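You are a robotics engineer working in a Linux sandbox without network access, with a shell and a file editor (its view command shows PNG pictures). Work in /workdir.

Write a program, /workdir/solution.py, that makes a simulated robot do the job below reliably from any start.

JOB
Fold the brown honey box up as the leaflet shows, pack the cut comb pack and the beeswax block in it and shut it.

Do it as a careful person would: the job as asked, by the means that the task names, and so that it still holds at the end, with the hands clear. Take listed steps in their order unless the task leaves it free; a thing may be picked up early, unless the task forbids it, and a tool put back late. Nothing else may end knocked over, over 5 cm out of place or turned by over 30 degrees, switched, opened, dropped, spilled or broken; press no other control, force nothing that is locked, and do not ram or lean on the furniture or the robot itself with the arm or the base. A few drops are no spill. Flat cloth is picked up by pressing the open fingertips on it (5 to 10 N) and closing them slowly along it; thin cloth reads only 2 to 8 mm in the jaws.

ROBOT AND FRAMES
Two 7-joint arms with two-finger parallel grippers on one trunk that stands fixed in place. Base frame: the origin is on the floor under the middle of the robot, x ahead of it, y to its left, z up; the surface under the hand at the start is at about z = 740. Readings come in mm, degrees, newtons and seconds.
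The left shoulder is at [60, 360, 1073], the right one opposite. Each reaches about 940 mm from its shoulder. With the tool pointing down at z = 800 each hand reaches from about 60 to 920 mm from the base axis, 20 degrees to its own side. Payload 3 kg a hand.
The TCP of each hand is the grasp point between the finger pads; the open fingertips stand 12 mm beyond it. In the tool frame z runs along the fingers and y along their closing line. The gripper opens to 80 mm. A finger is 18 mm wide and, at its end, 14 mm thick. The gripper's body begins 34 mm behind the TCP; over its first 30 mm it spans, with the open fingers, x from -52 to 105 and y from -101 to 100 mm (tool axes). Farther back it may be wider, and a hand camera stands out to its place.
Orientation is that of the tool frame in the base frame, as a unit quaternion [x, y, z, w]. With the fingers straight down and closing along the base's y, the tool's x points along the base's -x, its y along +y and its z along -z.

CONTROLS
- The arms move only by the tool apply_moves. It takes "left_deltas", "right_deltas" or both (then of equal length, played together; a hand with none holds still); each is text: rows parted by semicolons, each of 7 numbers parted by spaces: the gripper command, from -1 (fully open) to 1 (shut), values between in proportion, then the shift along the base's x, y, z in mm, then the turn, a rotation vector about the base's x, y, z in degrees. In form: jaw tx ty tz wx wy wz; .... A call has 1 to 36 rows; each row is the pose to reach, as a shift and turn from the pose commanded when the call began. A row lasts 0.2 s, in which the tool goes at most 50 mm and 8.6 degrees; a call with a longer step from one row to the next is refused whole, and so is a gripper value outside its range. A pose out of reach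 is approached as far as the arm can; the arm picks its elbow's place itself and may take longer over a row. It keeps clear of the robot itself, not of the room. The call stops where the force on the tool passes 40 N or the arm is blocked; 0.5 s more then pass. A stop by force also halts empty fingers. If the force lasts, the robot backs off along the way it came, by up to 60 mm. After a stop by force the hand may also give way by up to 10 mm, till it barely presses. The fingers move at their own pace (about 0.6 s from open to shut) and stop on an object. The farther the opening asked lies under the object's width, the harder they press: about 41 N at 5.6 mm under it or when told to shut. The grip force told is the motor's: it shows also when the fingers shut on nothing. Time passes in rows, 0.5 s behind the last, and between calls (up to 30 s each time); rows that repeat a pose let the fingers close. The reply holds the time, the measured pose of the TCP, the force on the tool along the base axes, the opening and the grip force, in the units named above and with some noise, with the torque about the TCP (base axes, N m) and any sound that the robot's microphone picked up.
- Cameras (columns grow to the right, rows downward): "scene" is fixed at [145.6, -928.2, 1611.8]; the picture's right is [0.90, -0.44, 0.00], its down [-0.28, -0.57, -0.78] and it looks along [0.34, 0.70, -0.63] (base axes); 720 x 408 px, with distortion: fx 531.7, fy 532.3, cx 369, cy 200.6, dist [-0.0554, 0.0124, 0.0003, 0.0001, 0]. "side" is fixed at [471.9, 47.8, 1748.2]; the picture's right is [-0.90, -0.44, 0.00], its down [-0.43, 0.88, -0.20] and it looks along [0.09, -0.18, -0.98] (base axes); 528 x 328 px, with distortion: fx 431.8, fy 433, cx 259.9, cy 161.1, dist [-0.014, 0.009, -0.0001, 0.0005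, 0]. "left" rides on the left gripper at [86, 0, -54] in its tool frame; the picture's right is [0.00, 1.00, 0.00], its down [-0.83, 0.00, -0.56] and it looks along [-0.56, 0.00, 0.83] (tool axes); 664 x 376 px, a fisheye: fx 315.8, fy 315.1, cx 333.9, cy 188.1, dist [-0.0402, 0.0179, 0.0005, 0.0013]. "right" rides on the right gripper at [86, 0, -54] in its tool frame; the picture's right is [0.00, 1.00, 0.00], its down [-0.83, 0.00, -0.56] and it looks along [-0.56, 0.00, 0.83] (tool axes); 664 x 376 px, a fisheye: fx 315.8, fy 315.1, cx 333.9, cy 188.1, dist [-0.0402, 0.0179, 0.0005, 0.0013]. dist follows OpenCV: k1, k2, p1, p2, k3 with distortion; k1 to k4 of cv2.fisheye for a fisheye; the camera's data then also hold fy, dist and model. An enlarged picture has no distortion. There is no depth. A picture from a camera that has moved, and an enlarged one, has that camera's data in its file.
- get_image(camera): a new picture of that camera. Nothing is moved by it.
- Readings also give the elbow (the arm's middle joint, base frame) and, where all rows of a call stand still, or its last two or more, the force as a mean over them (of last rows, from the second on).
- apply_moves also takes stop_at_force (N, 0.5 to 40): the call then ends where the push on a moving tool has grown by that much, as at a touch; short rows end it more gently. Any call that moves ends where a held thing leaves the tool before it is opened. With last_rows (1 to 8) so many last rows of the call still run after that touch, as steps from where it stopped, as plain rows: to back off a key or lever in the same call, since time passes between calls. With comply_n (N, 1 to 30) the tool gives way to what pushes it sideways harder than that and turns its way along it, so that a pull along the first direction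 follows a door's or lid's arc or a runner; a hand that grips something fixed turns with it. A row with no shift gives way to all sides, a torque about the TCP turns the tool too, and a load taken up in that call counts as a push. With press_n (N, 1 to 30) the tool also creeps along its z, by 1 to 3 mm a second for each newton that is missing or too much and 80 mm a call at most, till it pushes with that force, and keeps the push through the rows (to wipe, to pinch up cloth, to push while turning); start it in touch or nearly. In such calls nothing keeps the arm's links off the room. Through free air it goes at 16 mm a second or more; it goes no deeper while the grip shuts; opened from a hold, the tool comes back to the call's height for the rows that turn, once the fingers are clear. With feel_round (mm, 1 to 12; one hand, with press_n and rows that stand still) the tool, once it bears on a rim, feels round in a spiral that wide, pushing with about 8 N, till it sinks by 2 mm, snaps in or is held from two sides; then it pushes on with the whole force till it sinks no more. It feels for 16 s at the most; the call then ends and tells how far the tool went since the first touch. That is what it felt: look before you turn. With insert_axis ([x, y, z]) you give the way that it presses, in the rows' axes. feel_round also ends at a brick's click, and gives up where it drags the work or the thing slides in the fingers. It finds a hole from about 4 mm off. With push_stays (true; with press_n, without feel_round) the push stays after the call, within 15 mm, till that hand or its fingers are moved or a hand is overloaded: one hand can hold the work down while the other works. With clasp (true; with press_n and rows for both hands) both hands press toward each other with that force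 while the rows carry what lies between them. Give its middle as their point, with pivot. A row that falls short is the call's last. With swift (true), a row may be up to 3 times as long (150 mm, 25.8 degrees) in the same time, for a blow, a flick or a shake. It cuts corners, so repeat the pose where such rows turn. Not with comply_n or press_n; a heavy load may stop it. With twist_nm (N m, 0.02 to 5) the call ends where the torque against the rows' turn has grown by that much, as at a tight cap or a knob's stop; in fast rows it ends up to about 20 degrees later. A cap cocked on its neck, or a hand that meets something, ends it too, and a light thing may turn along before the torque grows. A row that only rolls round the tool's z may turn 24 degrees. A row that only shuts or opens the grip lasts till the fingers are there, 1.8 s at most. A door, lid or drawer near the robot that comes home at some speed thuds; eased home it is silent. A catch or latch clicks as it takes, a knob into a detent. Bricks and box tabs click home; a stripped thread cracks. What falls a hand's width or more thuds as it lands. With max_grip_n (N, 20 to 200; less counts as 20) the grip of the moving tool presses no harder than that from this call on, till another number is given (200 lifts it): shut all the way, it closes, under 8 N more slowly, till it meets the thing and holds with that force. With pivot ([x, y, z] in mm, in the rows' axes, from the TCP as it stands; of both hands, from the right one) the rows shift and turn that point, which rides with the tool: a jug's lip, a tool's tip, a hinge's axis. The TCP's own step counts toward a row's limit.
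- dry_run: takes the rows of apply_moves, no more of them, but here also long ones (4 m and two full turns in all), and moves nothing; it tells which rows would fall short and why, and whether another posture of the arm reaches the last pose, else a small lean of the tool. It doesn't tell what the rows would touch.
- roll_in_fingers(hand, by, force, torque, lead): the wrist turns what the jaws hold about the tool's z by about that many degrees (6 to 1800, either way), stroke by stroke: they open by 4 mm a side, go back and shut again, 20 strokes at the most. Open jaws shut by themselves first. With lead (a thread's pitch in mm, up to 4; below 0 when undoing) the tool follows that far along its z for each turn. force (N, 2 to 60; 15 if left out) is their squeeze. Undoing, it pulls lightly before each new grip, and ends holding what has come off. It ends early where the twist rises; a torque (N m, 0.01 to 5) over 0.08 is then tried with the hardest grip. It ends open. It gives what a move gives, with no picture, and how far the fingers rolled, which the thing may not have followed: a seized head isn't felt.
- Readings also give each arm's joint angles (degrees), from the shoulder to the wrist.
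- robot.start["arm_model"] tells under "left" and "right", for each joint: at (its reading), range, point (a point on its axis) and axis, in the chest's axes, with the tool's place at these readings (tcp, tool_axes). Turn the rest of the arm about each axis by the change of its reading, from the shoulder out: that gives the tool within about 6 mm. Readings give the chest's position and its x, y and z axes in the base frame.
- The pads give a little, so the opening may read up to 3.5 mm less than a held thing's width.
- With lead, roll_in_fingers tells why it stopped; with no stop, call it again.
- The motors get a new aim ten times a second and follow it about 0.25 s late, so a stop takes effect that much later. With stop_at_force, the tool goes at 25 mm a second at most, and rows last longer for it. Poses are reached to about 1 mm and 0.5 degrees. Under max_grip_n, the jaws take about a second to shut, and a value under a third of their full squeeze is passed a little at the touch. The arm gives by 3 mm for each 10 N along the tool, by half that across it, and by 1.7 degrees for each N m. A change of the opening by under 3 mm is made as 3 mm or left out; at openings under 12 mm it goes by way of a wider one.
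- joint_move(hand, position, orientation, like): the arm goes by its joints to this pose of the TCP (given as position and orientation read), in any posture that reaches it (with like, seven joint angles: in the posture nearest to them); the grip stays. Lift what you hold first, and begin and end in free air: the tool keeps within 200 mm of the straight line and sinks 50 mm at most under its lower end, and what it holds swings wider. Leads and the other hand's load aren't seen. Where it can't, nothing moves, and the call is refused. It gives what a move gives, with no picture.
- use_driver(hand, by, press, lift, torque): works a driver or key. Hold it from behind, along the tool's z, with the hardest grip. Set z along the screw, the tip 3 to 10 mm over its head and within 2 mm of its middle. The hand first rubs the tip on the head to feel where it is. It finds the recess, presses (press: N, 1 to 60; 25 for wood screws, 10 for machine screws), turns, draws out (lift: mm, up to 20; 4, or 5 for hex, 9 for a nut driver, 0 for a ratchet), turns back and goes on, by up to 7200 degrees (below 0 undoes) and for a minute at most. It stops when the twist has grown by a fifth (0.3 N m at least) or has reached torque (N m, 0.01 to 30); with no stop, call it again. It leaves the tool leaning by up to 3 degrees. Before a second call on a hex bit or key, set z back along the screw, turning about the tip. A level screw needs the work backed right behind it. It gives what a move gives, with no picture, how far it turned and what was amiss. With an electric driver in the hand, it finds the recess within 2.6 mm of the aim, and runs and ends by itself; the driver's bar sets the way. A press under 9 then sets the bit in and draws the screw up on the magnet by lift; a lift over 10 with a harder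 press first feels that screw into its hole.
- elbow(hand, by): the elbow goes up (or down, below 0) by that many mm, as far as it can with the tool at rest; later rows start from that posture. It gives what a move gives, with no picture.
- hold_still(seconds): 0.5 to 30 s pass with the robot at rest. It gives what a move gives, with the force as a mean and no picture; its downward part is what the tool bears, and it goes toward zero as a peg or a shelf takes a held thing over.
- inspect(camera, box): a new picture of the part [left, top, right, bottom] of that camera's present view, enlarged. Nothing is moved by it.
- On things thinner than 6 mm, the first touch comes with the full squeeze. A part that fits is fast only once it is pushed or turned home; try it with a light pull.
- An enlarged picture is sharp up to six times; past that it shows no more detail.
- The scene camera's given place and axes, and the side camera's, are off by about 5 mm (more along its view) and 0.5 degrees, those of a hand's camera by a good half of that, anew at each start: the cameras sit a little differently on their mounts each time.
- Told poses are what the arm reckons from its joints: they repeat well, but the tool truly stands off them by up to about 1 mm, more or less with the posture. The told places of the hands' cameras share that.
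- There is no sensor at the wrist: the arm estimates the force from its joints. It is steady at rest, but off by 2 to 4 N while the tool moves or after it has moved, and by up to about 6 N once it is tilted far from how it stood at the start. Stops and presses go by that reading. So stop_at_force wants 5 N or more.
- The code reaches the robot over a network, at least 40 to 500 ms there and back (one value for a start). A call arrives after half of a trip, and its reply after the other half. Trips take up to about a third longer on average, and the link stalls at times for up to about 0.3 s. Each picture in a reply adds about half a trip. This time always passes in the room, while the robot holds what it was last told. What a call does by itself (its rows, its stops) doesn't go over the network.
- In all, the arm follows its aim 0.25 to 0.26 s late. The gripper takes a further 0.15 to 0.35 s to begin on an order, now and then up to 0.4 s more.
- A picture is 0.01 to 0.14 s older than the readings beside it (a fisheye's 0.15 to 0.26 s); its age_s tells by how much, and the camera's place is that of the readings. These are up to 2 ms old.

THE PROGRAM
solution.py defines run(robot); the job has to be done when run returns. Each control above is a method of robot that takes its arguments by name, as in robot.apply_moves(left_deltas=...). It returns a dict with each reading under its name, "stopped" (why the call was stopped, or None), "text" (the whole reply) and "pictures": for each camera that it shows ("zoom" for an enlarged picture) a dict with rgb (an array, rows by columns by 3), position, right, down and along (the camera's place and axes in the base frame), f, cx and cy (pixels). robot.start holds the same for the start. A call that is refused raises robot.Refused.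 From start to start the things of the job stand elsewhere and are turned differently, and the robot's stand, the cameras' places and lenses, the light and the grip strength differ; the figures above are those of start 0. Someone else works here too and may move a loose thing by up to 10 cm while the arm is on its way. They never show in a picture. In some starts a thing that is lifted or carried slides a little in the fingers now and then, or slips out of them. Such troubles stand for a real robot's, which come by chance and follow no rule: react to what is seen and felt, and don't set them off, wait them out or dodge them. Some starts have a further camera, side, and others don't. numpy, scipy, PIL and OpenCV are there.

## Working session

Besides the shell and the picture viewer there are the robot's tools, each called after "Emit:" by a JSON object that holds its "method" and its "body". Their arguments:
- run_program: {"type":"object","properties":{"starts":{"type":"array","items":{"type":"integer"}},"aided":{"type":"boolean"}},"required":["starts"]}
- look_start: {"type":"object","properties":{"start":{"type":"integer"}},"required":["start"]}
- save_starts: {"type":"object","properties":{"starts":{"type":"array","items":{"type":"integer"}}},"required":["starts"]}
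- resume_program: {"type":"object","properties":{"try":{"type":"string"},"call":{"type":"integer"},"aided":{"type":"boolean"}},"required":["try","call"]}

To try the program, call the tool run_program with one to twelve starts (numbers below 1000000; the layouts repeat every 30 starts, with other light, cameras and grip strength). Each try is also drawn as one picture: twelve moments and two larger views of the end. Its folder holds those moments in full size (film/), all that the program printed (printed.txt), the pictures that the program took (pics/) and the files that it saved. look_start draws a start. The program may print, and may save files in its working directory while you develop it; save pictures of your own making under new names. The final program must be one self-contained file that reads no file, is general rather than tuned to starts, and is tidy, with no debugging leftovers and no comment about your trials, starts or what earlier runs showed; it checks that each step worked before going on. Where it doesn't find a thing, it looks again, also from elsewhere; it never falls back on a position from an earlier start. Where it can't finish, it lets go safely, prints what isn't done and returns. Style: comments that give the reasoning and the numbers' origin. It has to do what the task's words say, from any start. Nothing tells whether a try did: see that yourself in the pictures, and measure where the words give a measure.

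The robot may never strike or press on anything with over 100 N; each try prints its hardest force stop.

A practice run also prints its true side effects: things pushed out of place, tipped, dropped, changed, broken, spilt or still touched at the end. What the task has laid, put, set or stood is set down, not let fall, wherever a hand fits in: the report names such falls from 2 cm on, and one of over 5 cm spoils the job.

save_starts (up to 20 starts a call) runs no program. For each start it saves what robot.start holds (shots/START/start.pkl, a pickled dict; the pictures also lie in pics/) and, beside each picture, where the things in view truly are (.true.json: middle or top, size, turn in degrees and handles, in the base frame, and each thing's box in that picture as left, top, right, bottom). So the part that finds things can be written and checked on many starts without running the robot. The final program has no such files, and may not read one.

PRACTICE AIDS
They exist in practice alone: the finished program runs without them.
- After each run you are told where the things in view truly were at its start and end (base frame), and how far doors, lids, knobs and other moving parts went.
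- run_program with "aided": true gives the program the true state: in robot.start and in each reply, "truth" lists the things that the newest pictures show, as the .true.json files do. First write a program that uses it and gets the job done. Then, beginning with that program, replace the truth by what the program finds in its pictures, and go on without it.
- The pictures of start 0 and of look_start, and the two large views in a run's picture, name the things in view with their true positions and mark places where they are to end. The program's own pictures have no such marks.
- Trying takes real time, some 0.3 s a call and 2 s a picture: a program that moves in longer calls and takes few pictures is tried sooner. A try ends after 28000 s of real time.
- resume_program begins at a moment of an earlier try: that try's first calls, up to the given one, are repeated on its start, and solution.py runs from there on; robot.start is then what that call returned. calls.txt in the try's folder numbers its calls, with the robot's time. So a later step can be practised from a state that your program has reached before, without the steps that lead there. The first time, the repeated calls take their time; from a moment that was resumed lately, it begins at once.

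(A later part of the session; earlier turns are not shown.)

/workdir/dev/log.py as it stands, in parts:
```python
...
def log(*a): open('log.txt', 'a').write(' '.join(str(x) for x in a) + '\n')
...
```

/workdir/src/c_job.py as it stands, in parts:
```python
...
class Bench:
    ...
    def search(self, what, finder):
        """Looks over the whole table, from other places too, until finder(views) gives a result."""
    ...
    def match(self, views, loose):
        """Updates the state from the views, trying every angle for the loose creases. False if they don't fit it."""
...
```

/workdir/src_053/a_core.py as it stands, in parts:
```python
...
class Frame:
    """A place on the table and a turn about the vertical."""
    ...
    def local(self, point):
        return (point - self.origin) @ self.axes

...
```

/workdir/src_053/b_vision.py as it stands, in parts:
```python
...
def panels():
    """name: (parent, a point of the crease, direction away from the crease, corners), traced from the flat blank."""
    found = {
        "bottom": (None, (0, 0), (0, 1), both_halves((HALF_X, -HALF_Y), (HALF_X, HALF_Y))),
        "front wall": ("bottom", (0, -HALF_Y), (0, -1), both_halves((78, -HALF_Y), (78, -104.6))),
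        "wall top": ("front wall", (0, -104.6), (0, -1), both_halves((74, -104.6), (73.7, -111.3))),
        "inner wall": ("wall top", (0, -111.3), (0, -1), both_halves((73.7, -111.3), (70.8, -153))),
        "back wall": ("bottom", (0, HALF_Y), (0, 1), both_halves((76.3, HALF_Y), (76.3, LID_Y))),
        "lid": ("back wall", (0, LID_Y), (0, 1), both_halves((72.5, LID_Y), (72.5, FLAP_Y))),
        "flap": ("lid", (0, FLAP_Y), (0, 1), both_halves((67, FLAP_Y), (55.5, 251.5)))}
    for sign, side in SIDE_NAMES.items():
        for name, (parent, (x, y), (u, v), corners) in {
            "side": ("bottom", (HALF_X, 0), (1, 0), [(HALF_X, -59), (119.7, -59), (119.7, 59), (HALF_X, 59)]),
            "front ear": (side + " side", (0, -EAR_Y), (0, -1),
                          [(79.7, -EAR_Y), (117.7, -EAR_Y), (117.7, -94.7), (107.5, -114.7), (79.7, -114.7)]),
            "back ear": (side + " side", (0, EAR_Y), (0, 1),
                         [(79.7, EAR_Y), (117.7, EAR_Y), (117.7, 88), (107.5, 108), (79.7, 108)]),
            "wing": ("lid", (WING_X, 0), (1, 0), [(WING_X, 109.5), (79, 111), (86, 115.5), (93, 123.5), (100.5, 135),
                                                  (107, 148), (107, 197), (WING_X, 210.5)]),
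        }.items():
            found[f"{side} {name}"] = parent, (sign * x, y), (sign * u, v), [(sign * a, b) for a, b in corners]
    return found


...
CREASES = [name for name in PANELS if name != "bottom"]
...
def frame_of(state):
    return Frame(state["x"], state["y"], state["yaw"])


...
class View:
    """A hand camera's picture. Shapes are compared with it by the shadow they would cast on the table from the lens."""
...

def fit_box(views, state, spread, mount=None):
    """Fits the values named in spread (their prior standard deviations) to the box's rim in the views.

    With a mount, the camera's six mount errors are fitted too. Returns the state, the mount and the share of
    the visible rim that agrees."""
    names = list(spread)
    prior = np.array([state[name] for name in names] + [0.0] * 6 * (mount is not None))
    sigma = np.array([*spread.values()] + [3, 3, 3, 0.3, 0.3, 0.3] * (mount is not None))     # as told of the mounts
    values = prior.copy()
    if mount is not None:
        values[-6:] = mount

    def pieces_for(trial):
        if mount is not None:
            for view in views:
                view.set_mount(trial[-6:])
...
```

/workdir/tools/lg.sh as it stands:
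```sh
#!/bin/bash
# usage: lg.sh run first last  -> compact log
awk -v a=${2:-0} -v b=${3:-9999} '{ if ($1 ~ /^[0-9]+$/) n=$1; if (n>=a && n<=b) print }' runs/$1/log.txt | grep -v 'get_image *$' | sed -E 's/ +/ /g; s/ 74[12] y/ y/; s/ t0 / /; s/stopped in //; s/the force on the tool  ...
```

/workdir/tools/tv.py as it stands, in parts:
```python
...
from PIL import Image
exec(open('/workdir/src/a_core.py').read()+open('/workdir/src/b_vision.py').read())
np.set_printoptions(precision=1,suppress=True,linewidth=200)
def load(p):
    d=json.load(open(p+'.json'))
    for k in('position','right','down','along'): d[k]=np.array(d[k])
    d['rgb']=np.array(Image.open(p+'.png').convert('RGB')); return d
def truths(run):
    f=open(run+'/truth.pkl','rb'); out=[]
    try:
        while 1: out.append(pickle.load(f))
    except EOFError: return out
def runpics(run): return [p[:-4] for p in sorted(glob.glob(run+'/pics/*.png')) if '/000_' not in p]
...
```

```bash
cd /workdir && tools/lg.sh 056_start10 1 226 220 | grep -E "bite:8(21|19)|stroke:84[2-4]|SEE|STOP|slide|raise_front|lock_front" | sed -E 's/ \[.*//; s/ box / /' | cut -c1-165 | awk '{ if ($0 ~ /SEE/) print substr($0,1,125); else print }' | tail -75
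```

```text
 SEE 533.8 -41.4 y1.0 err(-0.2 1.6 0.3) ls=85/85 lfe=-8/-9 lbe=-11/-9 ag 1.02 1.02 True
 SEE 532.0 -39.7 y0.8 err(-1.0 2.3 0.5) rs=4/5 ls=85/85 lfe=-9/-9 lbe=-10/-9 ag 1.02 1.02 True
 SEE 525.7 -39.4 y0.4 err(-1.3 1.6 0.1) rs=11/13 ls=86/85 lfe=-9/-9 lbe=-11/-9 ag 1.02 1.03 True
 33 281.4 bite:826 518 -40 y-0.4 R(124.1 2.9 1.5)(52.5 1.7 2.7) g71.7 f3.0 F(1 1 0) fw=1 STOP row 1 (right hand):  at 40 N 
 SEE 517.9 -38.6 y0.1 err(-0.1 1.4 0.5) rs=14/14 ls=85/85 lfe=-9/-9 lbe=-9/-9 ag 1.01 1.02 True
 SEE 502.3 -37.3 y-0.3 err(-0.7 0.7 0.4) rs=38/39 ls=85/85 lfe=-9/-9 lbe=-11/-9 ag 0.97 0.97 True
 52 318.0 slide:883 503 -38 y-0.7 R(118.0 1.8 8.5)(38.1 1.4 8.1) g79.9 f0.1 F(-1 -0 0) 
 53 319.4 slide:884 503 -38 y-0.7 R(118.1 2.0 3.7)(38.2 1.6 3.3) g79.9 f0.1 F(-0 0 0) 
 54 325.0 slide:885 505 -39 y-0.4 R(77.2 2.3 3.7)(74.5 2.3 3.7) g2.7 f19.5 F(-0 -0 0) ls=84 fw=0 rs=90 
 55 326.0 slide:888 505 -39 743 y-0.4 t1 R(77.1 2.2 6.5)(74.4 2.2 6.5) g2.7 f19.3 F(0 -0 -0) rs=89 
 56 327.4 slide:892 501 -39 y-0.7 R(119.7 2.8 6.6)(39.8 2.4 6.2) g79.9 f0.1 F(0 -0 -1) rs=47 
 57 328.5 slide:893 501 -39 y-0.7 R(119.8 2.7 96.7)(39.9 2.3 96.3) g79.9 f0.1 F(1 0 -1) 
 SEE 499.9 -36.6 y-0.6 err(-1.1 2.3 0.1) rs=53/47 ls=85/84 lfe=-9/-9 lbe=-11/-9 ag 0.99 0.99 True
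 SEE 500.5 -38.5 y-1.1 err(0.5 0.5 0.4) rs=87/86 rfe=-11/-10 rbe=-12/-10 ls=85/84 lfe=-9/-9 lbe=-10/-9 ag 0.91 0.91 True
 SEE 501.4 -38.8 y-1.1 err(1.4 0.3 0.3) rs=88/86 rfe=-11/-10 rbe=-13/-10 ls=85/84 lfe=-9/-9 lbe=-10/-9 ag 1.01 1.01 True
 83 392.6 slide:883 500 -39 y-1.4 R(119.3 2.0 14.3)(39.4 1.6 14.3) g79.9 f0.0 F(-1 1 1) 
 84 394.0 slide:884 500 -39 y-1.4 R(119.7 1.3 9.0)(39.8 0.9 9.0) g79.9 f0.1 F(0 0 1) 
 85 399.4 slide:885 504 -39 y-1.1 R(77.0 0.8 9.1)(74.3 0.8 9.1) g2.7 f18.6 F(-0 -0 0) rs=90 
 86 400.4 slide:888 504 -39 743 y-1.1 t1 R(77.0 0.9 12.4)(74.3 0.9 12.4) g2.7 f19.5 F(-1 -1 -0) rs=89 
 87 401.3 slide:890 538 -45 743 y0.0 t1 R(77.0 0.2 11.8)(74.3 0.2 11.8) g2.7 f19.0 F(-0 1 1) 
 88 402.9 slide:892 538 -45 y0.0 R(115.4 0.3 12.8)(35.8 0.5 12.4) g79.6 f0.0 F(-1 1 1) rs=86 
 89 404.1 slide:893 538 -45 y0.0 R(115.2 0.3 102.4)(35.6 0.5 102.0) g79.6 f0.0 F(1 -0 -1) 
 SEE 537.3 -43.5 y0.1 err(-0.7 1.5 0.1) rs=87/86 rfe=-11/-10 rbe=-11/-10 ls=85/84 lfe=-9/-9 lbe=-9/-9 ag 0.99 0.99 True
 SEE 539.4 -45.5 y0.1 err(1.4 -0.5 0.1) rs=88/86 rfe=-11/-10 rbe=-13/-10 ls=84/84 lfe=-10/-9 lbe=-9/-9 ag 0.98 0.94 True
 SEE 539.6 -45.0 y-0.1 err(1.6 -0.0 -0.1) rs=79/78 rfe=-10/-10 rbe=79/81 ls=78/78 lfe=-8/-9 lbe=84/82 ag 0.96 0.96 True
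 SEE 538.2 -43.5 y0.1 err(0.2 1.5 0.1) rs=79/78 rfe=-11/-10 rbe=80/81 ls=79/78 lfe=-8/-9 lbe=83/82 ag 0.92 0.92 True
 SEE 538.4 -44.3 y0.0 err(0.4 0.7 0.4) rs=80/79 rfe=81/83 rbe=79/81 ls=79/79 lfe=81/82 lbe=84/82 ag 0.91 0.93 True
 SEE 538.5 -43.4 y-0.0 err(0.5 1.6 0.4) rs=82/79 rfe=77/83 rbe=82/81 ls=80/79 lfe=81/82 lbe=84/82 ag 1.02 1.02 True
 SEE 537.5 -37.2 y0.4 err(0.5 1.8 0.4) iw=24/25 rs=81/79 rfe=80/83 rbe=81/81 ls=80/79 lfe=81/82 lbe=84/82 ag 0.93 0.93 True
 SEE 537.8 -37.3 y0.3 err(0.8 1.7 0.3) iw=25/25 rs=80/79 rfe=81/83 rbe=79/81 ls=79/79 lfe=81/82 lbe=83/82 ag 0.89 0.90 True
170 605.6 raise_front:1051 537 -39 y0.0 R(1.2 -176.7 9.7)(1.2 -176.7 9.7) g0.0 f34.9 F(1 1 0) 
171 609.9 raise_front:1053 537 -39 y0.0 L(-24.1 40.4 13.4)(25.5 40.8 13.2) g49.6 f0.0 F(-2 -1 0) lbe=80 rbe=79 
172 613.1 raise_front:1054 538 -39 y0.4 L(-22.4 41.3 6.5)(27.2 41.4 7.1) g49.6 f0.1 F(-4 3 20) ls=81 lbe=76 rs=77 rbe=75 
173 622.0 raise_front:1055 538 -38 y0.0 LF20 R(1.4 -35.7 53.3)(1.4 -35.7 53.3) g0.0 f34.3 F(-2 -10 14) lfe=151 lbe=77 fw=97 wt=46 bw=1 iw=36 rs=78 rfe=136 rbe=76 
174 622.7 raise_front:1055 538 -38 y0.0 LF20 R(1.5 -35.2 52.3)(1.5 -35.2 52.3) g0.0 f35.0 F(-5 -15 21) ls=80 lfe=149 wt=53 iw=27 rs=79 rfe=137 
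175 629.3 raise_front:1058 539 -38 y0.4 LF20 RF20 hold_still lbe=78 fw=98 wt=56 iw=25 rfe=139 
176 633.3 raise_front:1059 539 -38 y0.4 LF18 R(-1.3 -128.2 98.3)(-1.3 -128.2 98.3) g0.0 f34.7 F(-1 1 0) ls=81 lfe=88 fw=56 wt=30 iw=27 rs=78 rfe=83 
 SEE 538.6 -35.9 y0.3 err(0.6 2.1 0.3) fw=55/56 wt=27/30 iw=29/27 rs=81/79 rfe=79/83 rbe=76/76 ls=80/80 lfe=84/88 lbe=80/77 a
188 658.6 lock_front:1073 538 -38 y0.0 R(1.4 -148.1 129.6)(1.2 -108.3 129.4) g39.8 f0.0 F(0 -0 0) 
191 665.1 lock_front:1076 539 -38 y0.0 LF22 R(1.0 -133.8 38.8)(0.7 -103.3 64.4) g39.8 f0.1 F(-0 1 -1) 
192 669.5 lock_front:1077 539 -38 y0.0 LF23 R(-0.3 -62.9 36.3)(-0.5 -32.3 61.8) g39.8 f0.1 F(1 -0 0) lfe=96 fw=91 wt=35 iw=30 rs=80 rfe=96 
193 670.5 lock_front:1080 539 -38 y0.0 LF23 R(-0.3 -62.6 36.8)(-0.4 -27.8 56.2) g39.8 f0.0 F(0 -2 1) lfe=97 wt=42 iw=36 rfe=97 
194 671.4 lock_front:1080 539 -38 y0.0 LF23 R(0.1 -61.8 37.1)(0.1 -24.5 50.9) g39.8 f0.1 F(1 -1 1) lfe=98 fw=92 iw=45 rfe=98 
195 672.4 lock_front:1080 539 -38 y0.0 LF22 R(1.2 -62.0 34.1)(1.0 -24.0 46.0) g39.8 f0.2 F(-2 -4 8) lfe=97 fw=91 wt=38 iw=58 rfe=97 
196 673.6 lock_front:1080 539 -38 y0.0 LF22 R(1.2 -63.2 28.6)(1.1 -24.5 37.9) g39.8 f0.1 F(0 -1 8) ls=81 lfe=94 wt=32 iw=79 rs=81 rfe=94 
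197 674.5 lock_front:1080 539 -38 y0.0 LF22 R(1.5 -62.3 27.4)(1.4 -28.0 32.4) g34.7 f4.3 F(-3 -3 14) ls=82 lfe=93 iw=90 rs=82 rfe=93 
198 676.6 lock_front:1080 539 -38 y0.0 LF22 R(1.7 -62.1 23.0)(1.6 -37.0 25.3) g25.2 f30.8 F(-3 -7 15) ls=84 lfe=91 fw=90 wt=36 iw=106 rs=84 rfe=91 
199 678.0 lock_front:1080 539 -38 y0.0 LF22 R(0.7 -62.8 15.6)(0.6 -43.8 16.2) g19.0 f2.5 F(2 -0 4) ls=87 lfe=90 fw=89 wt=53 iw=108 rs=87 rfe=90 
200 679.6 lock_front:1080 539 -36 y0.0 R(0.1 -62.9 16.8)(0.1 -50.3 16.8) g12.6 f2.2 F(0 1 0) fw=90 wt=52 iw=120 STOP row 2 (right hand): the held thing left the tool
201 681.6 lock_front:1080 539 -36 y0.0 L(-39.7 159.7 3.2)(39.9 160.2 3.4) g79.6 f0.0 F(-6 4 23) 
202 682.3 lock_front:1080 539 -36 y0.0 LF23 R(0.4 -63.0 17.3)(0.4 -50.4 17.3) g12.6 f2.8 F(1 2 -0) 
203 683.9 lock_front:1083 539 -36 y0.0 LF23 R(0.1 -63.2 18.9)(0.1 -50.6 18.8) g12.6 f2.3 F(-0 0 3) 
204 685.5 lock_front:1085 539 -36 y0.0 LF23 R(0.9 -63.1 13.9)(0.9 -50.5 13.9) g12.6 f2.8 F(-0 1 4) wt=53 
205 686.4 lock_front:1085 539 -36 y0.0 LF22 R(0.9 -63.1 12.8)(0.9 -50.5 12.8) g12.6 f2.6 F(-1 1 5) 
206 687.4 lock_front:1085 539 -36 y0.0 LF22 R(1.4 -63.1 11.8)(1.4 -50.5 11.8) g12.6 f2.6 F(-2 0 7) ls=88 rs=88 
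207 688.4 lock_front:1085 539 -36 y0.0 LF22 R(1.7 -63.4 11.0)(1.6 -50.5 11.0) g12.9 f3.0 F(-2 -1 10) wt=54 
208 689.6 lock_front:1089 539 -36 y0.0 LF22 R(1.9 -63.1 10.5)(1.8 -54.3 10.5) g8.8 f17.2 F(-3 -0 11) fw=91 wt=58 bw=-1 iw=121 l=1 
209 690.6 lock_front:1093 539 -36 y0.0 LF22 R(1.8 -63.1 10.4)(1.7 -54.3 10.4) g8.8 f17.8 F(-4 -1 11) wt=59 iw=120 
210 691.6 lock_front:1093 539 -36 y0.0 LF21 R(1.7 -63.1 10.6)(1.6 -54.3 10.6) g8.8 f17.6 F(-5 -2 13) wt=60 iw=119 l=0 
211 692.5 lock_front:1093 540 -36 y0.4 LF21 R(0.4 -63.1 10.8)(0.4 -54.3 10.8) g8.8 f17.8 F(-7 -4 15) wt=61 bw=0 
212 693.5 lock_front:1093 540 -37 y0.4 LF22 R(0.4 -62.4 11.2)(0.3 -53.2 11.2) g9.2 f19.3 F(-7 -6 15) fw=90 wt=70 iw=110 
213 694.5 lock_front:1093 540 -37 y0.4 LF22 R(0.2 -62.3 11.8)(0.1 -53.1 11.8) g9.2 f18.8 F(-8 -8 20) ls=89 wt=80 iw=101 rs=89 rlw=1 heard: click, click
214 696.2 lock_front:1095 540 -37 y0.4 LF22 R(0.7 -62.6 11.5)(0.6 -53.4 11.5) g9.2 f18.3 F(-4 -6 18) 
215 698.4 lock_front:1097 540 -37 y0.4 LF22 R(0.8 -68.0 12.8)(0.8 -47.6 12.8) g20.4 f0.1 F(1 0 2) wt=79 iw=100 
216 701.0 lock_front:1098 540 -37 y0.4 LF23 R(-1.6 -72.5 90.1)(-1.4 -42.2 90.3) g30.3 f0.1 F(1 0 -1) fw=89 
 SEE 539.2 -34.1 y0.4 err(-0.8 1.9 0.0) fw=87/89 wt=82/79 iw=98/100 rs=90/89 rfe=82/90 rbe=78/76 ls=89/89 lfe=84/90 lbe=83/77
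```

```bash
cd /workdir && cat tools/t_lid.py; ls runs/056_start10/pics | head -5; cat tools/rect.py | head -30
```

```text
exec(open('/workdir/tools/tv.py').read()); exec(open('/workdir/src/c_job.py').read())
def looks(run):
    f=open(run+'/looks.pkl','rb'); out=[]
    try:
        while 1: out.append(pickle.load(f))
    except EOFError: return out
_fit=fit_box; AG=[]
def fit_box(*a,**k):
    r=_fit(*a,**k); AG.append('%.2f'%r[2]); return r
for run in sys.argv[1:]:
    tt=truths(run); T={t[0]:t for t in tt}; P=dict(zip([t[0] for t in tt],runpics(run)))
    for n,before,loose,after,mounts,nv in looks(run):
        if 'back wall' not in loose or nv>1: continue
        tr=T[n][3]; B=Bench.__new__(Bench); B.state=dict(before); AG.clear(); t0=time.time()
        if abs(before['y']-tr['brown honey box']['centre'][1])>30: continue
        ok=B.match([View(load(P[n]),mounts[T[n][1]])],('back wall','lid','flap'))
        print(run[-7:],n,loose,' '.join('%s=%.0f/%.0f'%(k,B.state[k],tr[v]['now']) for k,v in (('back wall','back wall'),('lid','lid'),('flap','lid flap'))),ok,*AG,'%.1fs'%(time.time()-t0))
153_right.json
153_right.png
156_right.json
156_right.png
169_right.json
import sys,json; sys.path.insert(0,'.')
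from lib import *
from PIL import Image
def load(p):
    d=json.load(open(p+'.json')); 
    for k in('position','right','down','along'): d[k]=np.array(d[k])
    d['rgb']=np.array(Image.open(p+'.png').convert('RGB')); return d
if __name__=='__main__':
    c=np.array([481.3,-60.8,743]); yaw=np.radians(-89.7)
    ex=np.array([np.cos(yaw),np.sin(yaw),0]); ey=np.array([-np.sin(yaw),np.cos(yaw),0])
    S=4
    X,Y=np.meshgrid(np.arange(-130*S,130*S)/S,np.arange(-170*S,265*S)/S)
    P=c+X[...,None]*ex+Y[...,None]*ey
    out=np.zeros(X.shape+(3,),np.uint8)
    for n,(a,b) in {'003':(-200,-80),'004':(-80,110),'005':(110,300)}.items():
        pic=load(f'runs/004_start5/pics/{n}_zoom'); uv=project(pic,P).astype(np.float32)
        im=cv2.remap(pic['rgb'],uv[...,0],uv[...,1],cv2.INTER_CUBIC); m=(Y>=a)&(Y<b); out[m]=im[m]
    f=out.astype(float); m=((f[...,0]-f[...,1])>12).astype(np.uint8)
    cs,_=cv2.findContours(m,cv2.RETR_LIST,cv2.CHAIN_APPROX_NONE)
    for k in cs:
        if cv2.contourArea(k)>500:
            print([(float(x/S-130),float(y/S-170)) for x,y in cv2.approxPolyDP(k,2.5,True)[:,0]])
    Image.fromarray(out.transpose(1,0,2)).save('view/rect.png')
```

```bash
cd /workdir && cat tools/tv.py; cat > tools/t_scale.py <<'E'
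exec(open('/workdir/tools/tv.py').read()); exec(open('/workdir/src/c_job.py').read())
def looks(run):
    f=open(run+'/looks.pkl','rb'); out=[]
    try:
        while 1: out.append(pickle.load(f))
    except EOFError: return out
src=open('/workdir/src/b_vision.py').read(); src=src[src.index('def fit_box'):]
src=src.replace('def fit_box(views, state, spread, mount=None)','def fit2(views, state, spread, mount, sg)').replace('[0.0] * 6 * (mount is not None)','list(mount)').replace('[3, 3, 3, 0.3, 0.3, 0.3]','sg'); exec(src)
for run in sys.argv[1:]:
    tt=truths(run); ns=[t[0] for t in tt]; T={t[0]:t for t in tt}; pp=runpics(run); P=dict(zip(ns,pp[-len(ns):])); E=[]
    for n,before,loose,after,mounts,nv in looks(run):
        if not ('front wall' in loose or 'back wall' in loose or any('ear' in x for x in loose)): continue
        tr=T[n][3]['brown honey box']; B=Frame(*tr['centre'][:2],tr['yaw']); m=mounts[T[n][1]]
        if abs(after['y']-tr['centre'][1])>10: continue
        i=ns.index(n); V=[View(load(P[k]),m) for k in ns[i-nv+1:i+1]]
        spread={"x": 15, "y": 15, "yaw": 5, **{name: 10 if name in loose else 4 if abs(after[name]) > 4 else 0.5 for name in CREASES}}
        e=[B.local(frame_of(after).origin)[:2]]
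        for sg in ([1e-3,1e-3,2,1e-3,1e-3,1e-3],[1.5,1.5,1.5,.15,.15,.15]):
            st,m2,ag=fit2(V,after,spread,m,sg); e.append(B.local(frame_of(st).origin)[:2])
        E.append(np.ravel(e))
    E=np.array(E); print(run[-11:],len(E),'mean',E.mean(0).round(1),'sd',E.std(0).round(1))
E
timeout 570 python3 tools/t_scale.py runs/056_start10 runs/053_start6 runs/053_start13 runs/053_start1 runs/053_start3 runs/053_start16
```

```text
import sys,json,glob,pickle,time,numpy as np,cv2
from PIL import Image
exec(open('/workdir/src/a_core.py').read()+open('/workdir/src/b_vision.py').read())
np.set_printoptions(precision=1,suppress=True,linewidth=200)
def load(p):
    d=json.load(open(p+'.json'))
    for k in('position','right','down','along'): d[k]=np.array(d[k])
    d['rgb']=np.array(Image.open(p+'.png').convert('RGB')); return d
def truths(run):
    f=open(run+'/truth.pkl','rb'); out=[]
    try:
        while 1: out.append(pickle.load(f))
    except EOFError: return out
def runpics(run): return [p[:-4] for p in sorted(glob.glob(run+'/pics/*.png')) if '/000_' not in p]
FLAT={**{n:0. for n in CREASES}}
def pix(view,xy):
    H,W=view.table.shape; U,V=np.meshgrid(np.arange(W,dtype=np.float32),np.arange(H,dtype=np.float32))
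    return np.c_[view.sample(U,xy[None])[0],view.sample(V,xy[None])[0]]
def draw(view,state,S=2):
    im=cv2.resize(view.picture['rgb'],None,fx=S,fy=S,interpolation=cv2.INTER_CUBIC); P=box_pieces(state)
    w,n=outline(view,P)
    for u,v in pix(view,view.cast(w@np.vstack(P))): cv2.circle(im,(int((u+.5)*S),int((v+.5)*S)),1,(255,0,255),-1)
    w,n,r,_=find_edges(view,P,2.5)
    if len(r):
        for u,v in pix(view,view.cast(view.position+r@view.axes.T)): cv2.circle(im,(int((u+.5)*S),int((v+.5)*S)),1,(0,255,255),-1)
    return im
056_start10 8 mean [0.7 1.  0.7 1.  0.6 1. ] sd [0.7 0.9 0.7 0.9 0.7 0.9]
/053_start6 11 mean [-0.   2.5 -0.   2.6  0.   2.5] sd [0.3 0.5 0.3 0.6 0.3 0.6]
053_start13 15 mean [1.5 1.6 1.5 1.5 1.5 1.4] sd [0.4 1.7 0.5 1.9 0.5 1.9]
/053_start1 7 mean [-0.3  1.4 -0.3  1.6 -0.2  1.5] sd [0.3 0.6 0.3 0.7 0.4 0.6]
/053_start3 13 mean [0.5 0.7 0.5 0.8 0.5 0.6] sd [0.3 1.  0.3 1.1 0.3 1. ]
053_start16 10 mean [ 0.9 -0.6  0.8 -0.6  0.9 -0.6] sd [0.3 0.5 0.4 0.6 0.3 0.5]
```

```bash
cd /workdir && ./mkd && python3 dev/smoke.py 5 2>&1 | tail -3; cat > tools/sum.py <<'E'
"""usage: sum.py RUNPREFIX -> per start: printed, stops, drifts"""
import re,sys,glob
for d in sorted(glob.glob(f'/workdir/runs/{sys.argv[1]}_start*'),key=lambda d:int(d.split('start')[1])):
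    L=open(d+'/log.txt').read().splitlines(); out=[]; last=None; seen=False; cnt={}
    for l in L:
        m=re.match(r'\s*(\d+)\s+([\d.]+) (\w+):(\d+) (?:box (-?\d+) (-?\d+) (\d+) y(-?[\d.]+))?',l)
        if not m:
            if l.endswith('False'): out.append('nomatch')
            continue
        if 'STOP' in l and 'left the tool' not in l: out.append(f'{m[1]} {m[3]}:{m[4]} STOP')
        if 'out of reach' in l: out.append(f'{m[1]} {m[3]}:{m[4]} '+re.search(r'the arm[^;]*|out of reach',l.split('can:')[-1]+' out of reach')[0][:40])
        if m[5]:
            p=(int(m[5]),int(m[6]),float(m[8]))
            if last and seen and (abs(p[0]-last[0])>14 or abs(p[1]-last[1])>14 or abs(p[2]-last[2])>5): out.append(f'{m[1]} {m[3]}:{m[4]}->{p}')
            if m[3]=='slide' and abs(p[2])<3 and abs(p[1]+45)<6: seen=True
            last=p
    print(d.split('/')[-1],'|','; '.join(out)[:900])
E
```

```text
raising the back wall: the fingers have slipped off the front wall
Stopped: no success with raising the back wall. Not done: raise the back wall, pack the goods, shut the lid.
time 993.6999999999987 calls 547
```

Emit:
{"method": "run_program", "body": {"starts": [30,35,37,39,41,42,44,45,47,48,49,50], "aided": true}}

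```text
start 30: the program ran to its end; ended at 1157 s after 555 calls; force stops 0; side effects: none; picture: runs/057_start30/film.png
truly, at the start (base frame, mm): brown honey box middle [515.0, -39.0, 741.0], turned -77.0 degrees; cut comb pack middle [624.0, 174.0, 750.0], turned 3.0 degrees; brown honey box inside top [516.0, -38.0, 743.0], turned -77.0 degrees; beeswax block middle [462.0, -265.0, 748.0], turned 157.0 degrees; brown honey box left back ear middle [574.0, 75.0, 741.0], turned to 0.0 degrees (shut 90.0, open 0.0); brown honey box right side middle [536.0, -135.0, 741.0], turned to 0.0 degrees (shut 90.0, open 0.0); brown honey box right front ear middle [453.0, -153.0, 741.0], turned to -0.0 degrees (shut 90.0, open 0.0); brown honey box left side middle [493.0, 57.0, 741.0], turned to 0.0 degrees (shut 90.0, open 0.0); brown honey box left lid wing middle [655.0, 83.0, 741.0], turned to 0.0 degrees (shut 90.0, open 0.0); brown honey box right back ear middle [617.0, -116.0, 741.0], turned to 0.0 degrees (shut 90.0, open 0.0); brown honey box left front ear middle [410.0, 38.0, 741.0], turned to -0.0 degrees (shut 90.0, open 0.0); brown honey box front wall middle [433.0, -57.0, 741.0], turned to -0.0 degrees (shut 90.0, open 0.0); brown honey box wall top middle [409.0, -63.0, 741.0], turned to -0.0 degrees (shut 90.0, open 0.0); brown honey box inner wall middle [385.0, -68.0, 741.0], turned to -0.0 degrees (shut 90.0, open 0.0); brown honey box back wall middle [596.0, -20.0, 741.0], turned to -0.0 degrees (shut 90.0, open 0.0); brown honey box right lid wing middle [694.0, -88.0, 741.0], turned to 0.0 degrees (shut 90.0, open 0.0)
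truly, at the end (base frame, mm): brown honey box middle [543.0, -72.0, 741.0], turned 4.0 degrees; cut comb pack middle [503.0, -71.0, 753.0], turned -87.0 degrees; brown honey box inside top [543.0, -70.0, 743.0], turned 4.0 degrees; beeswax block middle [563.0, -67.0, 751.0], turned -86.0 degrees; brown honey box left front ear middle [497.0, -133.0, 763.0], turned to 89.5 degrees (shut 90.0, open 0.0); brown honey box wall top middle [547.0, -130.0, 785.0], turned to 80.6 degrees (shut 90.0, open 0.0); brown honey box front wall middle [547.0, -133.0, 763.0], turned to 89.4 degrees (shut 90.0, open 0.0); brown honey box inner wall middle [546.0, -126.0, 764.0], turned to 98.3 degrees (shut 90.0, open 0.0); brown honey box lid flap middle [546.0, -122.0, 767.0], turned to 86.4 degrees (shut 90.0, open 0.0); brown honey box left side middle [466.0, -76.0, 763.0], turned to 89.4 degrees (shut 90.0, open 0.0); brown honey box left lid wing middle [471.0, -71.0, 769.0], turned to 92.4 degrees (shut 90.0, open 0.0); brown honey box right front ear middle [596.0, -127.0, 763.0], turned to 89.5 degrees (shut 90.0, open 0.0); brown honey box lid middle [543.0, -64.0, 784.0], turned to 93.1 degrees (shut 90.0, open 0.0); brown honey box left back ear middle [487.0, -16.0, 763.0], turned to 89.3 degrees (shut 90.0, open 0.0); brown honey box right lid wing middle [615.0, -63.0, 769.0], turned to 90.0 degrees (shut 90.0, open 0.0); brown honey box right side middle [620.0, -67.0, 763.0], turned to 89.4 degrees (shut 90.0, open 0.0)
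truly, parts that move: brown honey box left back ear turns from 90 (shut) to 0 (open) degrees: 0 at the start, -29.9 to 143.4 on the way, 89.3 at the end; brown honey box right side turns from 90 (shut) to 0 (open) degrees: 0 at the start, 0 to 148 on the way, 89.4 at the end; brown honey box right front ear turns from 90 (shut) to 0 (open) degrees: -0 at the start, -27 to 144 on the way, 89.5 at the end; brown honey box left side turns from 90 (shut) to 0 (open) degrees: 0 at the start, 0 to 149 on the way, 89.4 at the end; brown honey box left lid wing turns from 90 (shut) to 0 (open) degrees: 0 at the start, 0 to 158.3 on the way, 92.4 at the end; brown honey box right back ear turns from 90 (shut) to 0 (open) degrees: 0 at the start, -27.4 to 140 on the way, 89.3 at the end; brown honey box left front ear turns from 90 (shut) to 0 (open) degrees: -0 at the start, -29.3 to 148.9 on the way, 89.5 at the end; brown honey box front wall turns from 90 (shut) to 0 (open) degrees: -0 at the start, -0.1 to 96.1 on the way, 89.4 at the end
packing the wax block: stopped in row 4 (right hand): the held thing left the tool; the commanded pose is now the measured one
The box is folded, packed and shut.

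start 35: the program ran to its end; ended at 1399 s after 557 calls; force stops 0; side effects: none; picture: runs/057_start35/film.png
truly, at the start (base frame, mm): brown honey box middle [481.0, -61.0, 741.0], turned -90.0 degrees; cut comb pack middle [527.0, 220.0, 750.0], turned -14.0 degrees; brown honey box inside top [483.0, -61.0, 743.0], turned -90.0 degrees; beeswax block middle [529.0, -323.0, 748.0], turned 92.0 degrees; brown honey box left side middle [481.0, 37.0, 741.0], turned to 0.0 degrees (shut 90.0, open 0.0); brown honey box left back ear middle [563.0, 38.0, 741.0], turned to 0.0 degrees (shut 90.0, open 0.0); brown honey box left front ear middle [395.0, 37.0, 741.0], turned to -0.0 degrees (shut 90.0, open 0.0); brown honey box left lid wing middle [645.0, 28.0, 741.0], turned to 0.0 degrees (shut 90.0, open 0.0); brown honey box right side middle [482.0, -159.0, 741.0], turned to 0.0 degrees (shut 90.0, open 0.0); brown honey box right front ear middle [397.0, -159.0, 741.0], turned to -0.0 degrees (shut 90.0, open 0.0); brown honey box right back ear middle [565.0, -158.0, 741.0], turned to 0.0 degrees (shut 90.0, open 0.0); brown honey box back wall middle [565.0, -60.0, 741.0], turned to -0.0 degrees (shut 90.0, open 0.0); brown honey box front wall middle [398.0, -61.0, 741.0], turned to -0.0 degrees (shut 90.0, open 0.0); brown honey box lid middle [643.0, -60.0, 741.0], turned to -0.0 degrees (shut 90.0, open 0.0); brown honey box wall top middle [373.0, -62.0, 741.0], turned to -0.0 degrees (shut 90.0, open 0.0); brown honey box right lid wing middle [646.0, -147.0, 741.0], turned to 0.0 degrees (shut 90.0, open 0.0)
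truly, at the end (base frame, mm): brown honey box middle [475.0, -47.0, 741.0], turned 0.0 degrees; cut comb pack middle [437.0, -44.0, 753.0], turned -90.0 degrees; brown honey box inside top [475.0, -45.0, 743.0], turned 0.0 degrees; beeswax block middle [496.0, -43.0, 751.0], turned 90.0 degrees; brown honey box wall top middle [476.0, -105.0, 785.0], turned to 79.2 degrees (shut 90.0, open 0.0); brown honey box left front ear middle [426.0, -105.0, 763.0], turned to 89.6 degrees (shut 90.0, open 0.0); brown honey box front wall middle [476.0, -108.0, 763.0], turned to 89.4 degrees (shut 90.0, open 0.0); brown honey box inner wall middle [476.0, -101.0, 765.0], turned to 99.7 degrees (shut 90.0, open 0.0); brown honey box lid flap middle [476.0, -97.0, 761.0], turned to 83.8 degrees (shut 90.0, open 0.0); brown honey box right front ear middle [525.0, -105.0, 763.0], turned to 89.6 degrees (shut 90.0, open 0.0); brown honey box lid middle [475.0, -40.0, 781.0], turned to 95.8 degrees (shut 90.0, open 0.0); brown honey box left side middle [399.0, -47.0, 763.0], turned to 89.8 degrees (shut 90.0, open 0.0); brown honey box left lid wing middle [404.0, -42.0, 766.0], turned to 93.2 degrees (shut 90.0, open 0.0); brown honey box right side middle [552.0, -47.0, 763.0], turned to 89.8 degrees (shut 90.0, open 0.0); brown honey box right lid wing middle [547.0, -41.0, 766.0], turned to 91.1 degrees (shut 90.0, open 0.0); brown honey box left back ear middle [423.0, 12.0, 763.0], turned to 89.3 degrees (shut 90.0, open 0.0)
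truly, parts that move: brown honey box left side turns from 90 (shut) to 0 (open) degrees: 0 at the start, 0 to 148.5 on the way, 89.8 at the end; brown honey box left back ear turns from 90 (shut) to 0 (open) degrees: 0 at the start, -28.1 to 142.7 on the way, 89.3 at the end; brown honey box left front ear turns from 90 (shut) to 0 (open) degrees: -0 at the start, -27.8 to 150 on the way, 89.6 at the end; brown honey box left lid wing turns from 90 (shut) to 0 (open) degrees: 0 at the start, 0 to 162.1 on the way, 93.2 at the end; brown honey box right side turns from 90 (shut) to 0 (open) degrees: 0 at the start, 0 to 147.4 on the way, 89.8 at the end; brown honey box right front ear turns from 90 (shut) to 0 (open) degrees: -0 at the start, -25.4 to 141.1 on the way, 89.6 at the end; brown honey box right back ear turns from 90 (shut) to 0 (open) degrees: 0 at the start, -25.9 to 140.7 on the way, 89.3 at the end; brown honey box back wall turns from 90 (shut) to 0 (open) degrees: -0 at the start, -0.3 to 88.3 on the way, 87.3 at the end
The box is folded, packed and shut.

start 37: the program ran to its end; ended at 1394 s after 581 calls; force stops 0; side effects: none; picture: runs/057_start37/film.png
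truly, at the start (base frame, mm): brown honey box middle [477.0, 108.0, 741.0], turned 118.0 degrees; cut comb pack middle [516.0, 340.0, 750.0], turned 128.0 degrees; brown honey box inside top [475.0, 107.0, 743.0], turned 118.0 degrees; beeswax block middle [451.0, -145.0, 748.0], turned -134.0 degrees; brown honey box left back ear middle [450.0, -17.0, 741.0], turned to 0.0 degrees (shut 90.0, open 0.0); brown honey box left side middle [523.0, 22.0, 741.0], turned to 0.0 degrees (shut 90.0, open 0.0); brown honey box left lid wing middle [374.0, -47.0, 741.0], turned to 0.0 degrees (shut 90.0, open 0.0); brown honey box right front ear middle [505.0, 235.0, 741.0], turned to -0.0 degrees (shut 90.0, open 0.0); brown honey box left front ear middle [598.0, 62.0, 741.0], turned to -0.0 degrees (shut 90.0, open 0.0); brown honey box back wall middle [403.0, 69.0, 741.0], turned to -0.0 degrees (shut 90.0, open 0.0); brown honey box lid middle [335.0, 32.0, 741.0], turned to -0.0 degrees (shut 90.0, open 0.0); brown honey box right side middle [430.0, 194.0, 741.0], turned to 0.0 degrees (shut 90.0, open 0.0); brown honey box front wall middle [550.0, 147.0, 741.0], turned to -0.0 degrees (shut 90.0, open 0.0); brown honey box lid flap middle [270.0, -3.0, 741.0], turned to 0.0 degrees (shut 90.0, open 0.0); brown honey box inner wall middle [594.0, 171.0, 741.0], turned to 0.0 degrees (shut 90.0, open 0.0); brown honey box wall top middle [572.0, 159.0, 741.0], turned to -0.0 degrees (shut 90.0, open 0.0)
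truly, at the end (base frame, mm): brown honey box middle [477.0, -54.0, 741.0], turned 3.0 degrees; cut comb pack middle [440.0, -52.0, 753.0], turned 94.0 degrees; brown honey box inside top [477.0, -52.0, 743.0], turned 3.0 degrees; beeswax block middle [499.0, -48.0, 751.0], turned -87.0 degrees; brown honey box wall top middle [480.0, -112.0, 785.0], turned to 78.6 degrees (shut 90.0, open 0.0); brown honey box left front ear middle [431.0, -115.0, 763.0], turned to 89.6 degrees (shut 90.0, open 0.0); brown honey box front wall middle [480.0, -116.0, 763.0], turned to 89.5 degrees (shut 90.0, open 0.0); brown honey box inner wall middle [480.0, -109.0, 765.0], turned to 100.3 degrees (shut 90.0, open 0.0); brown honey box lid flap middle [480.0, -104.0, 761.0], turned to 83.6 degrees (shut 90.0, open 0.0); brown honey box right front ear middle [529.0, -109.0, 763.0], turned to 89.6 degrees (shut 90.0, open 0.0); brown honey box left side middle [400.0, -58.0, 763.0], turned to 89.8 degrees (shut 90.0, open 0.0); brown honey box lid middle [476.0, -47.0, 781.0], turned to 96.0 degrees (shut 90.0, open 0.0); brown honey box left lid wing middle [406.0, -53.0, 765.0], turned to 93.8 degrees (shut 90.0, open 0.0); brown honey box right side middle [553.0, -50.0, 763.0], turned to 89.8 degrees (shut 90.0, open 0.0); brown honey box right lid wing middle [549.0, -44.0, 765.0], turned to 88.5 degrees (shut 90.0, open 0.0); brown honey box back wall middle [473.0, 9.0, 763.0], turned to 87.3 degrees (shut 90.0, open 0.0)
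truly, parts that move: brown honey box left back ear turns from 90 (shut) to 0 (open) degrees: 0 at the start, -28.4 to 142.8 on the way, 89.6 at the end; brown honey box left side turns from 90 (shut) to 0 (open) degrees: 0 at the start, 0 to 148.6 on the way, 89.8 at the end; brown honey box left lid wing turns from 90 (shut) to 0 (open) degrees: 0 at the start, 0 to 162.9 on the way, 93.8 at the end; brown honey box right front ear turns from 90 (shut) to 0 (open) degrees: -0 at the start, -24 to 144.7 on the way, 89.6 at the end; brown honey box left front ear turns from 90 (shut) to 0 (open) degrees: -0 at the start, -27.9 to 151.1 on the way, 89.6 at the end; brown honey box back wall turns from 90 (shut) to 0 (open) degrees: -0 at the start, -0.5 to 87.8 on the way, 87.3 at the end; brown honey box lid turns from 90 (shut) to 0 (open) degrees: -0 at the start, -0 to 96 on the way, 96 at the end; brown honey box right side turns from 90 (shut) to 0 (open) degrees: 0 at the start, 0 to 146.9 on the way, 89.8 at the end
The box is folded, packed and shut.

start 39: the program ran to its end; ended at 1164 s after 550 calls; force stops 0; side effects: none; picture: runs/057_start39/film.png
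truly, at the start (base frame, mm): brown honey box middle [619.0, 63.0, 741.0], turned -89.0 degrees; cut comb pack middle [568.0, 324.0, 750.0], turned -132.0 degrees; brown honey box inside top [620.0, 63.0, 743.0], turned -89.0 degrees; beeswax block middle [708.0, -135.0, 748.0], turned 52.0 degrees; brown honey box left front ear middle [531.0, 159.0, 741.0], turned to -0.0 degrees (shut 90.0, open 0.0); brown honey box left side middle [617.0, 161.0, 741.0], turned to 0.0 degrees (shut 90.0, open 0.0); brown honey box right side middle [621.0, -35.0, 741.0], turned to 0.0 degrees (shut 90.0, open 0.0); brown honey box right front ear middle [535.0, -36.0, 741.0], turned to -0.0 degrees (shut 90.0, open 0.0); brown honey box right back ear middle [703.0, -33.0, 741.0], turned to 0.0 degrees (shut 90.0, open 0.0); brown honey box left back ear middle [699.0, 163.0, 741.0], turned to 0.0 degrees (shut 90.0, open 0.0); brown honey box front wall middle [535.0, 62.0, 741.0], turned to -0.0 degrees (shut 90.0, open 0.0); brown honey box wall top middle [511.0, 61.0, 741.0], turned to -0.0 degrees (shut 90.0, open 0.0); brown honey box inner wall middle [486.0, 60.0, 741.0], turned to 0.0 degrees (shut 90.0, open 0.0); brown honey box right lid wing middle [784.0, -21.0, 741.0], turned to 0.0 degrees (shut 90.0, open 0.0); brown honey box back wall middle [702.0, 65.0, 741.0], turned to -0.0 degrees (shut 90.0, open 0.0); brown honey box left lid wing middle [781.0, 154.0, 741.0], turned to 0.0 degrees (shut 90.0, open 0.0)
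truly, at the end (base frame, mm): brown honey box middle [542.0, -61.0, 741.0], turned 2.0 degrees; cut comb pack middle [507.0, -58.0, 753.0], turned -89.0 degrees; brown honey box inside top [542.0, -59.0, 743.0], turned 2.0 degrees; beeswax block middle [565.0, -56.0, 751.0], turned 92.0 degrees; brown honey box left front ear middle [443.0, -133.0, 763.0], turned to -67.0 degrees (shut 90.0, open 0.0); brown honey box wall top middle [544.0, -120.0, 785.0], turned to 79.9 degrees (shut 90.0, open 0.0); brown honey box front wall middle [544.0, -123.0, 763.0], turned to 89.3 degrees (shut 90.0, open 0.0); brown honey box inner wall middle [544.0, -116.0, 764.0], turned to 99.0 degrees (shut 90.0, open 0.0); brown honey box lid flap middle [544.0, -111.0, 768.0], turned to 86.7 degrees (shut 90.0, open 0.0); brown honey box left side middle [466.0, -63.0, 763.0], turned to 89.6 degrees (shut 90.0, open 0.0); brown honey box left lid wing middle [471.0, -59.0, 769.0], turned to 91.7 degrees (shut 90.0, open 0.0); brown honey box right front ear middle [594.0, -118.0, 763.0], turned to 89.5 degrees (shut 90.0, open 0.0); brown honey box lid middle [542.0, -54.0, 785.0], turned to 92.7 degrees (shut 90.0, open 0.0); brown honey box left back ear middle [488.0, -4.0, 763.0], turned to 89.3 degrees (shut 90.0, open 0.0); brown honey box right lid wing middle [614.0, -54.0, 769.0], turned to 90.2 degrees (shut 90.0, open 0.0); brown honey box right side middle [619.0, -59.0, 763.0], turned to 89.4 degrees (shut 90.0, open 0.0)
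truly, parts that move: brown honey box left front ear turns from 90 (shut) to 0 (open) degrees: -0 at the start, -67 to 0.2 on the way, -67 at the end; brown honey box left side turns from 90 (shut) to 0 (open) degrees: 0 at the start, 0 to 150.3 on the way, 89.6 at the end; brown honey box right side turns from 90 (shut) to 0 (open) degrees: 0 at the start, 0 to 146.5 on the way, 89.4 at the end; brown honey box right front ear turns from 90 (shut) to 0 (open) degrees: -0 at the start, -22.8 to 145.1 on the way, 89.5 at the end; brown honey box right back ear turns from 90 (shut) to 0 (open) degrees: 0 at the start, -23.2 to 140.1 on the way, 89.3 at the end; brown honey box left back ear turns from 90 (shut) to 0 (open) degrees: 0 at the start, -34.7 to 137.5 on the way, 89.3 at the end; brown honey box front wall turns from 90 (shut) to 0 (open) degrees: -0 at the start, -0 to 94.9 on the way, 89.3 at the end; brown honey box wall top turns from 90 (shut) to 0 (open) degrees: -0 at the start, -0.5 to 80.3 on the way, 79.9 at the end
shutting the lid: the fingers have slipped off the front wall
The box is folded, packed and shut.

start 41: the program ran to its end; ended at 1191 s after 567 calls; force stops 0; side effects: none; picture: runs/057_start41/film.png
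truly, at the start (base frame, mm): brown honey box middle [520.0, 70.0, 741.0], turned -161.0 degrees; cut comb pack middle [321.0, 114.0, 750.0], turned 140.0 degrees; brown honey box inside top [521.0, 68.0, 743.0], turned -161.0 degrees; beeswax block middle [379.0, -272.0, 748.0], turned -4.0 degrees; brown honey box left front ear middle [586.0, 182.0, 741.0], turned to -0.0 degrees (shut 90.0, open 0.0); brown honey box inner wall middle [478.0, 196.0, 741.0], turned to 0.0 degrees (shut 90.0, open 0.0); brown honey box wall top middle [485.0, 172.0, 741.0], turned to -0.0 degrees (shut 90.0, open 0.0); brown honey box front wall middle [493.0, 149.0, 741.0], turned to -0.0 degrees (shut 90.0, open 0.0); brown honey box left side middle [613.0, 101.0, 741.0], turned to 0.0 degrees (shut 90.0, open 0.0); brown honey box lid flap middle [595.0, -152.0, 741.0], turned to 0.0 degrees (shut 90.0, open 0.0); ball of twine middle [860.0, 460.0, 775.0], turned -90.0 degrees; brown honey box right lid wing middle [489.0, -113.0, 741.0], turned to 0.0 degrees (shut 90.0, open 0.0); brown honey box lid middle [572.0, -83.0, 741.0], turned to -0.0 degrees (shut 90.0, open 0.0); brown honey box left back ear middle [639.0, 23.0, 741.0], turned to 0.0 degrees (shut 90.0, open 0.0); brown honey box right front ear middle [400.0, 119.0, 741.0], turned to -0.0 degrees (shut 90.0, open 0.0); brown honey box right back ear middle [454.0, -40.0, 741.0], turned to 0.0 degrees (shut 90.0, open 0.0)
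truly, at the end (base frame, mm): brown honey box middle [477.0, -60.0, 741.0], turned 2.0 degrees; cut comb pack middle [441.0, -59.0, 753.0], turned 92.0 degrees; brown honey box inside top [477.0, -58.0, 743.0], turned 2.0 degrees; beeswax block middle [499.0, -57.0, 751.0], turned 92.0 degrees; brown honey box wall top middle [479.0, -119.0, 785.0], turned to 77.6 degrees (shut 90.0, open 0.0); brown honey box left front ear middle [429.0, -120.0, 763.0], turned to 89.6 degrees (shut 90.0, open 0.0); brown honey box front wall middle [479.0, -122.0, 763.0], turned to 89.5 degrees (shut 90.0, open 0.0); brown honey box inner wall middle [479.0, -115.0, 765.0], turned to 101.2 degrees (shut 90.0, open 0.0); brown honey box lid flap middle [479.0, -110.0, 768.0], turned to 86.9 degrees (shut 90.0, open 0.0); brown honey box right front ear middle [529.0, -117.0, 763.0], turned to 89.6 degrees (shut 90.0, open 0.0); brown honey box lid middle [477.0, -53.0, 785.0], turned to 92.5 degrees (shut 90.0, open 0.0); brown honey box left lid wing middle [406.0, -58.0, 769.0], turned to 94.4 degrees (shut 90.0, open 0.0); brown honey box left side middle [401.0, -62.0, 763.0], turned to 89.5 degrees (shut 90.0, open 0.0); brown honey box right lid wing middle [549.0, -53.0, 769.0], turned to 90.1 degrees (shut 90.0, open 0.0); brown honey box right side middle [554.0, -58.0, 763.0], turned to 89.5 degrees (shut 90.0, open 0.0); brown honey box left back ear middle [423.0, -3.0, 763.0], turned to 89.3 degrees (shut 90.0, open 0.0)
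truly, parts that move: brown honey box left front ear turns from 90 (shut) to 0 (open) degrees: -0 at the start, -30.6 to 149.8 on the way, 89.6 at the end; brown honey box inner wall turns from 90 (shut) to 0 (open) degrees: 0 at the start, -0.2 to 121.1 on the way, 101.2 at the end; brown honey box wall top turns from 90 (shut) to 0 (open) degrees: -0 at the start, -0.5 to 79.4 on the way, 77.6 at the end; brown honey box front wall turns from 90 (shut) to 0 (open) degrees: -0 at the start, -0 to 95.9 on the way, 89.5 at the end; brown honey box left side turns from 90 (shut) to 0 (open) degrees: 0 at the start, 0 to 149.4 on the way, 89.5 at the end; brown honey box lid flap turns from 90 (shut) to 0 (open) degrees: 0 at the start, 0 to 130.9 on the way, 86.9 at the end; brown honey box right lid wing turns from 90 (shut) to 0 (open) degrees: 0 at the start, 0 to 160.7 on the way, 90.1 at the end; brown honey box lid turns from 90 (shut) to 0 (open) degrees: -0 at the start, -0.2 to 92.8 on the way, 92.5 at the end
The box is folded, packed and shut.

start 42: the program ran to its end; ended at 1172 s after 525 calls; force stops 1, the hardest at 40 N; side effects: none; picture: runs/057_start42/film.png
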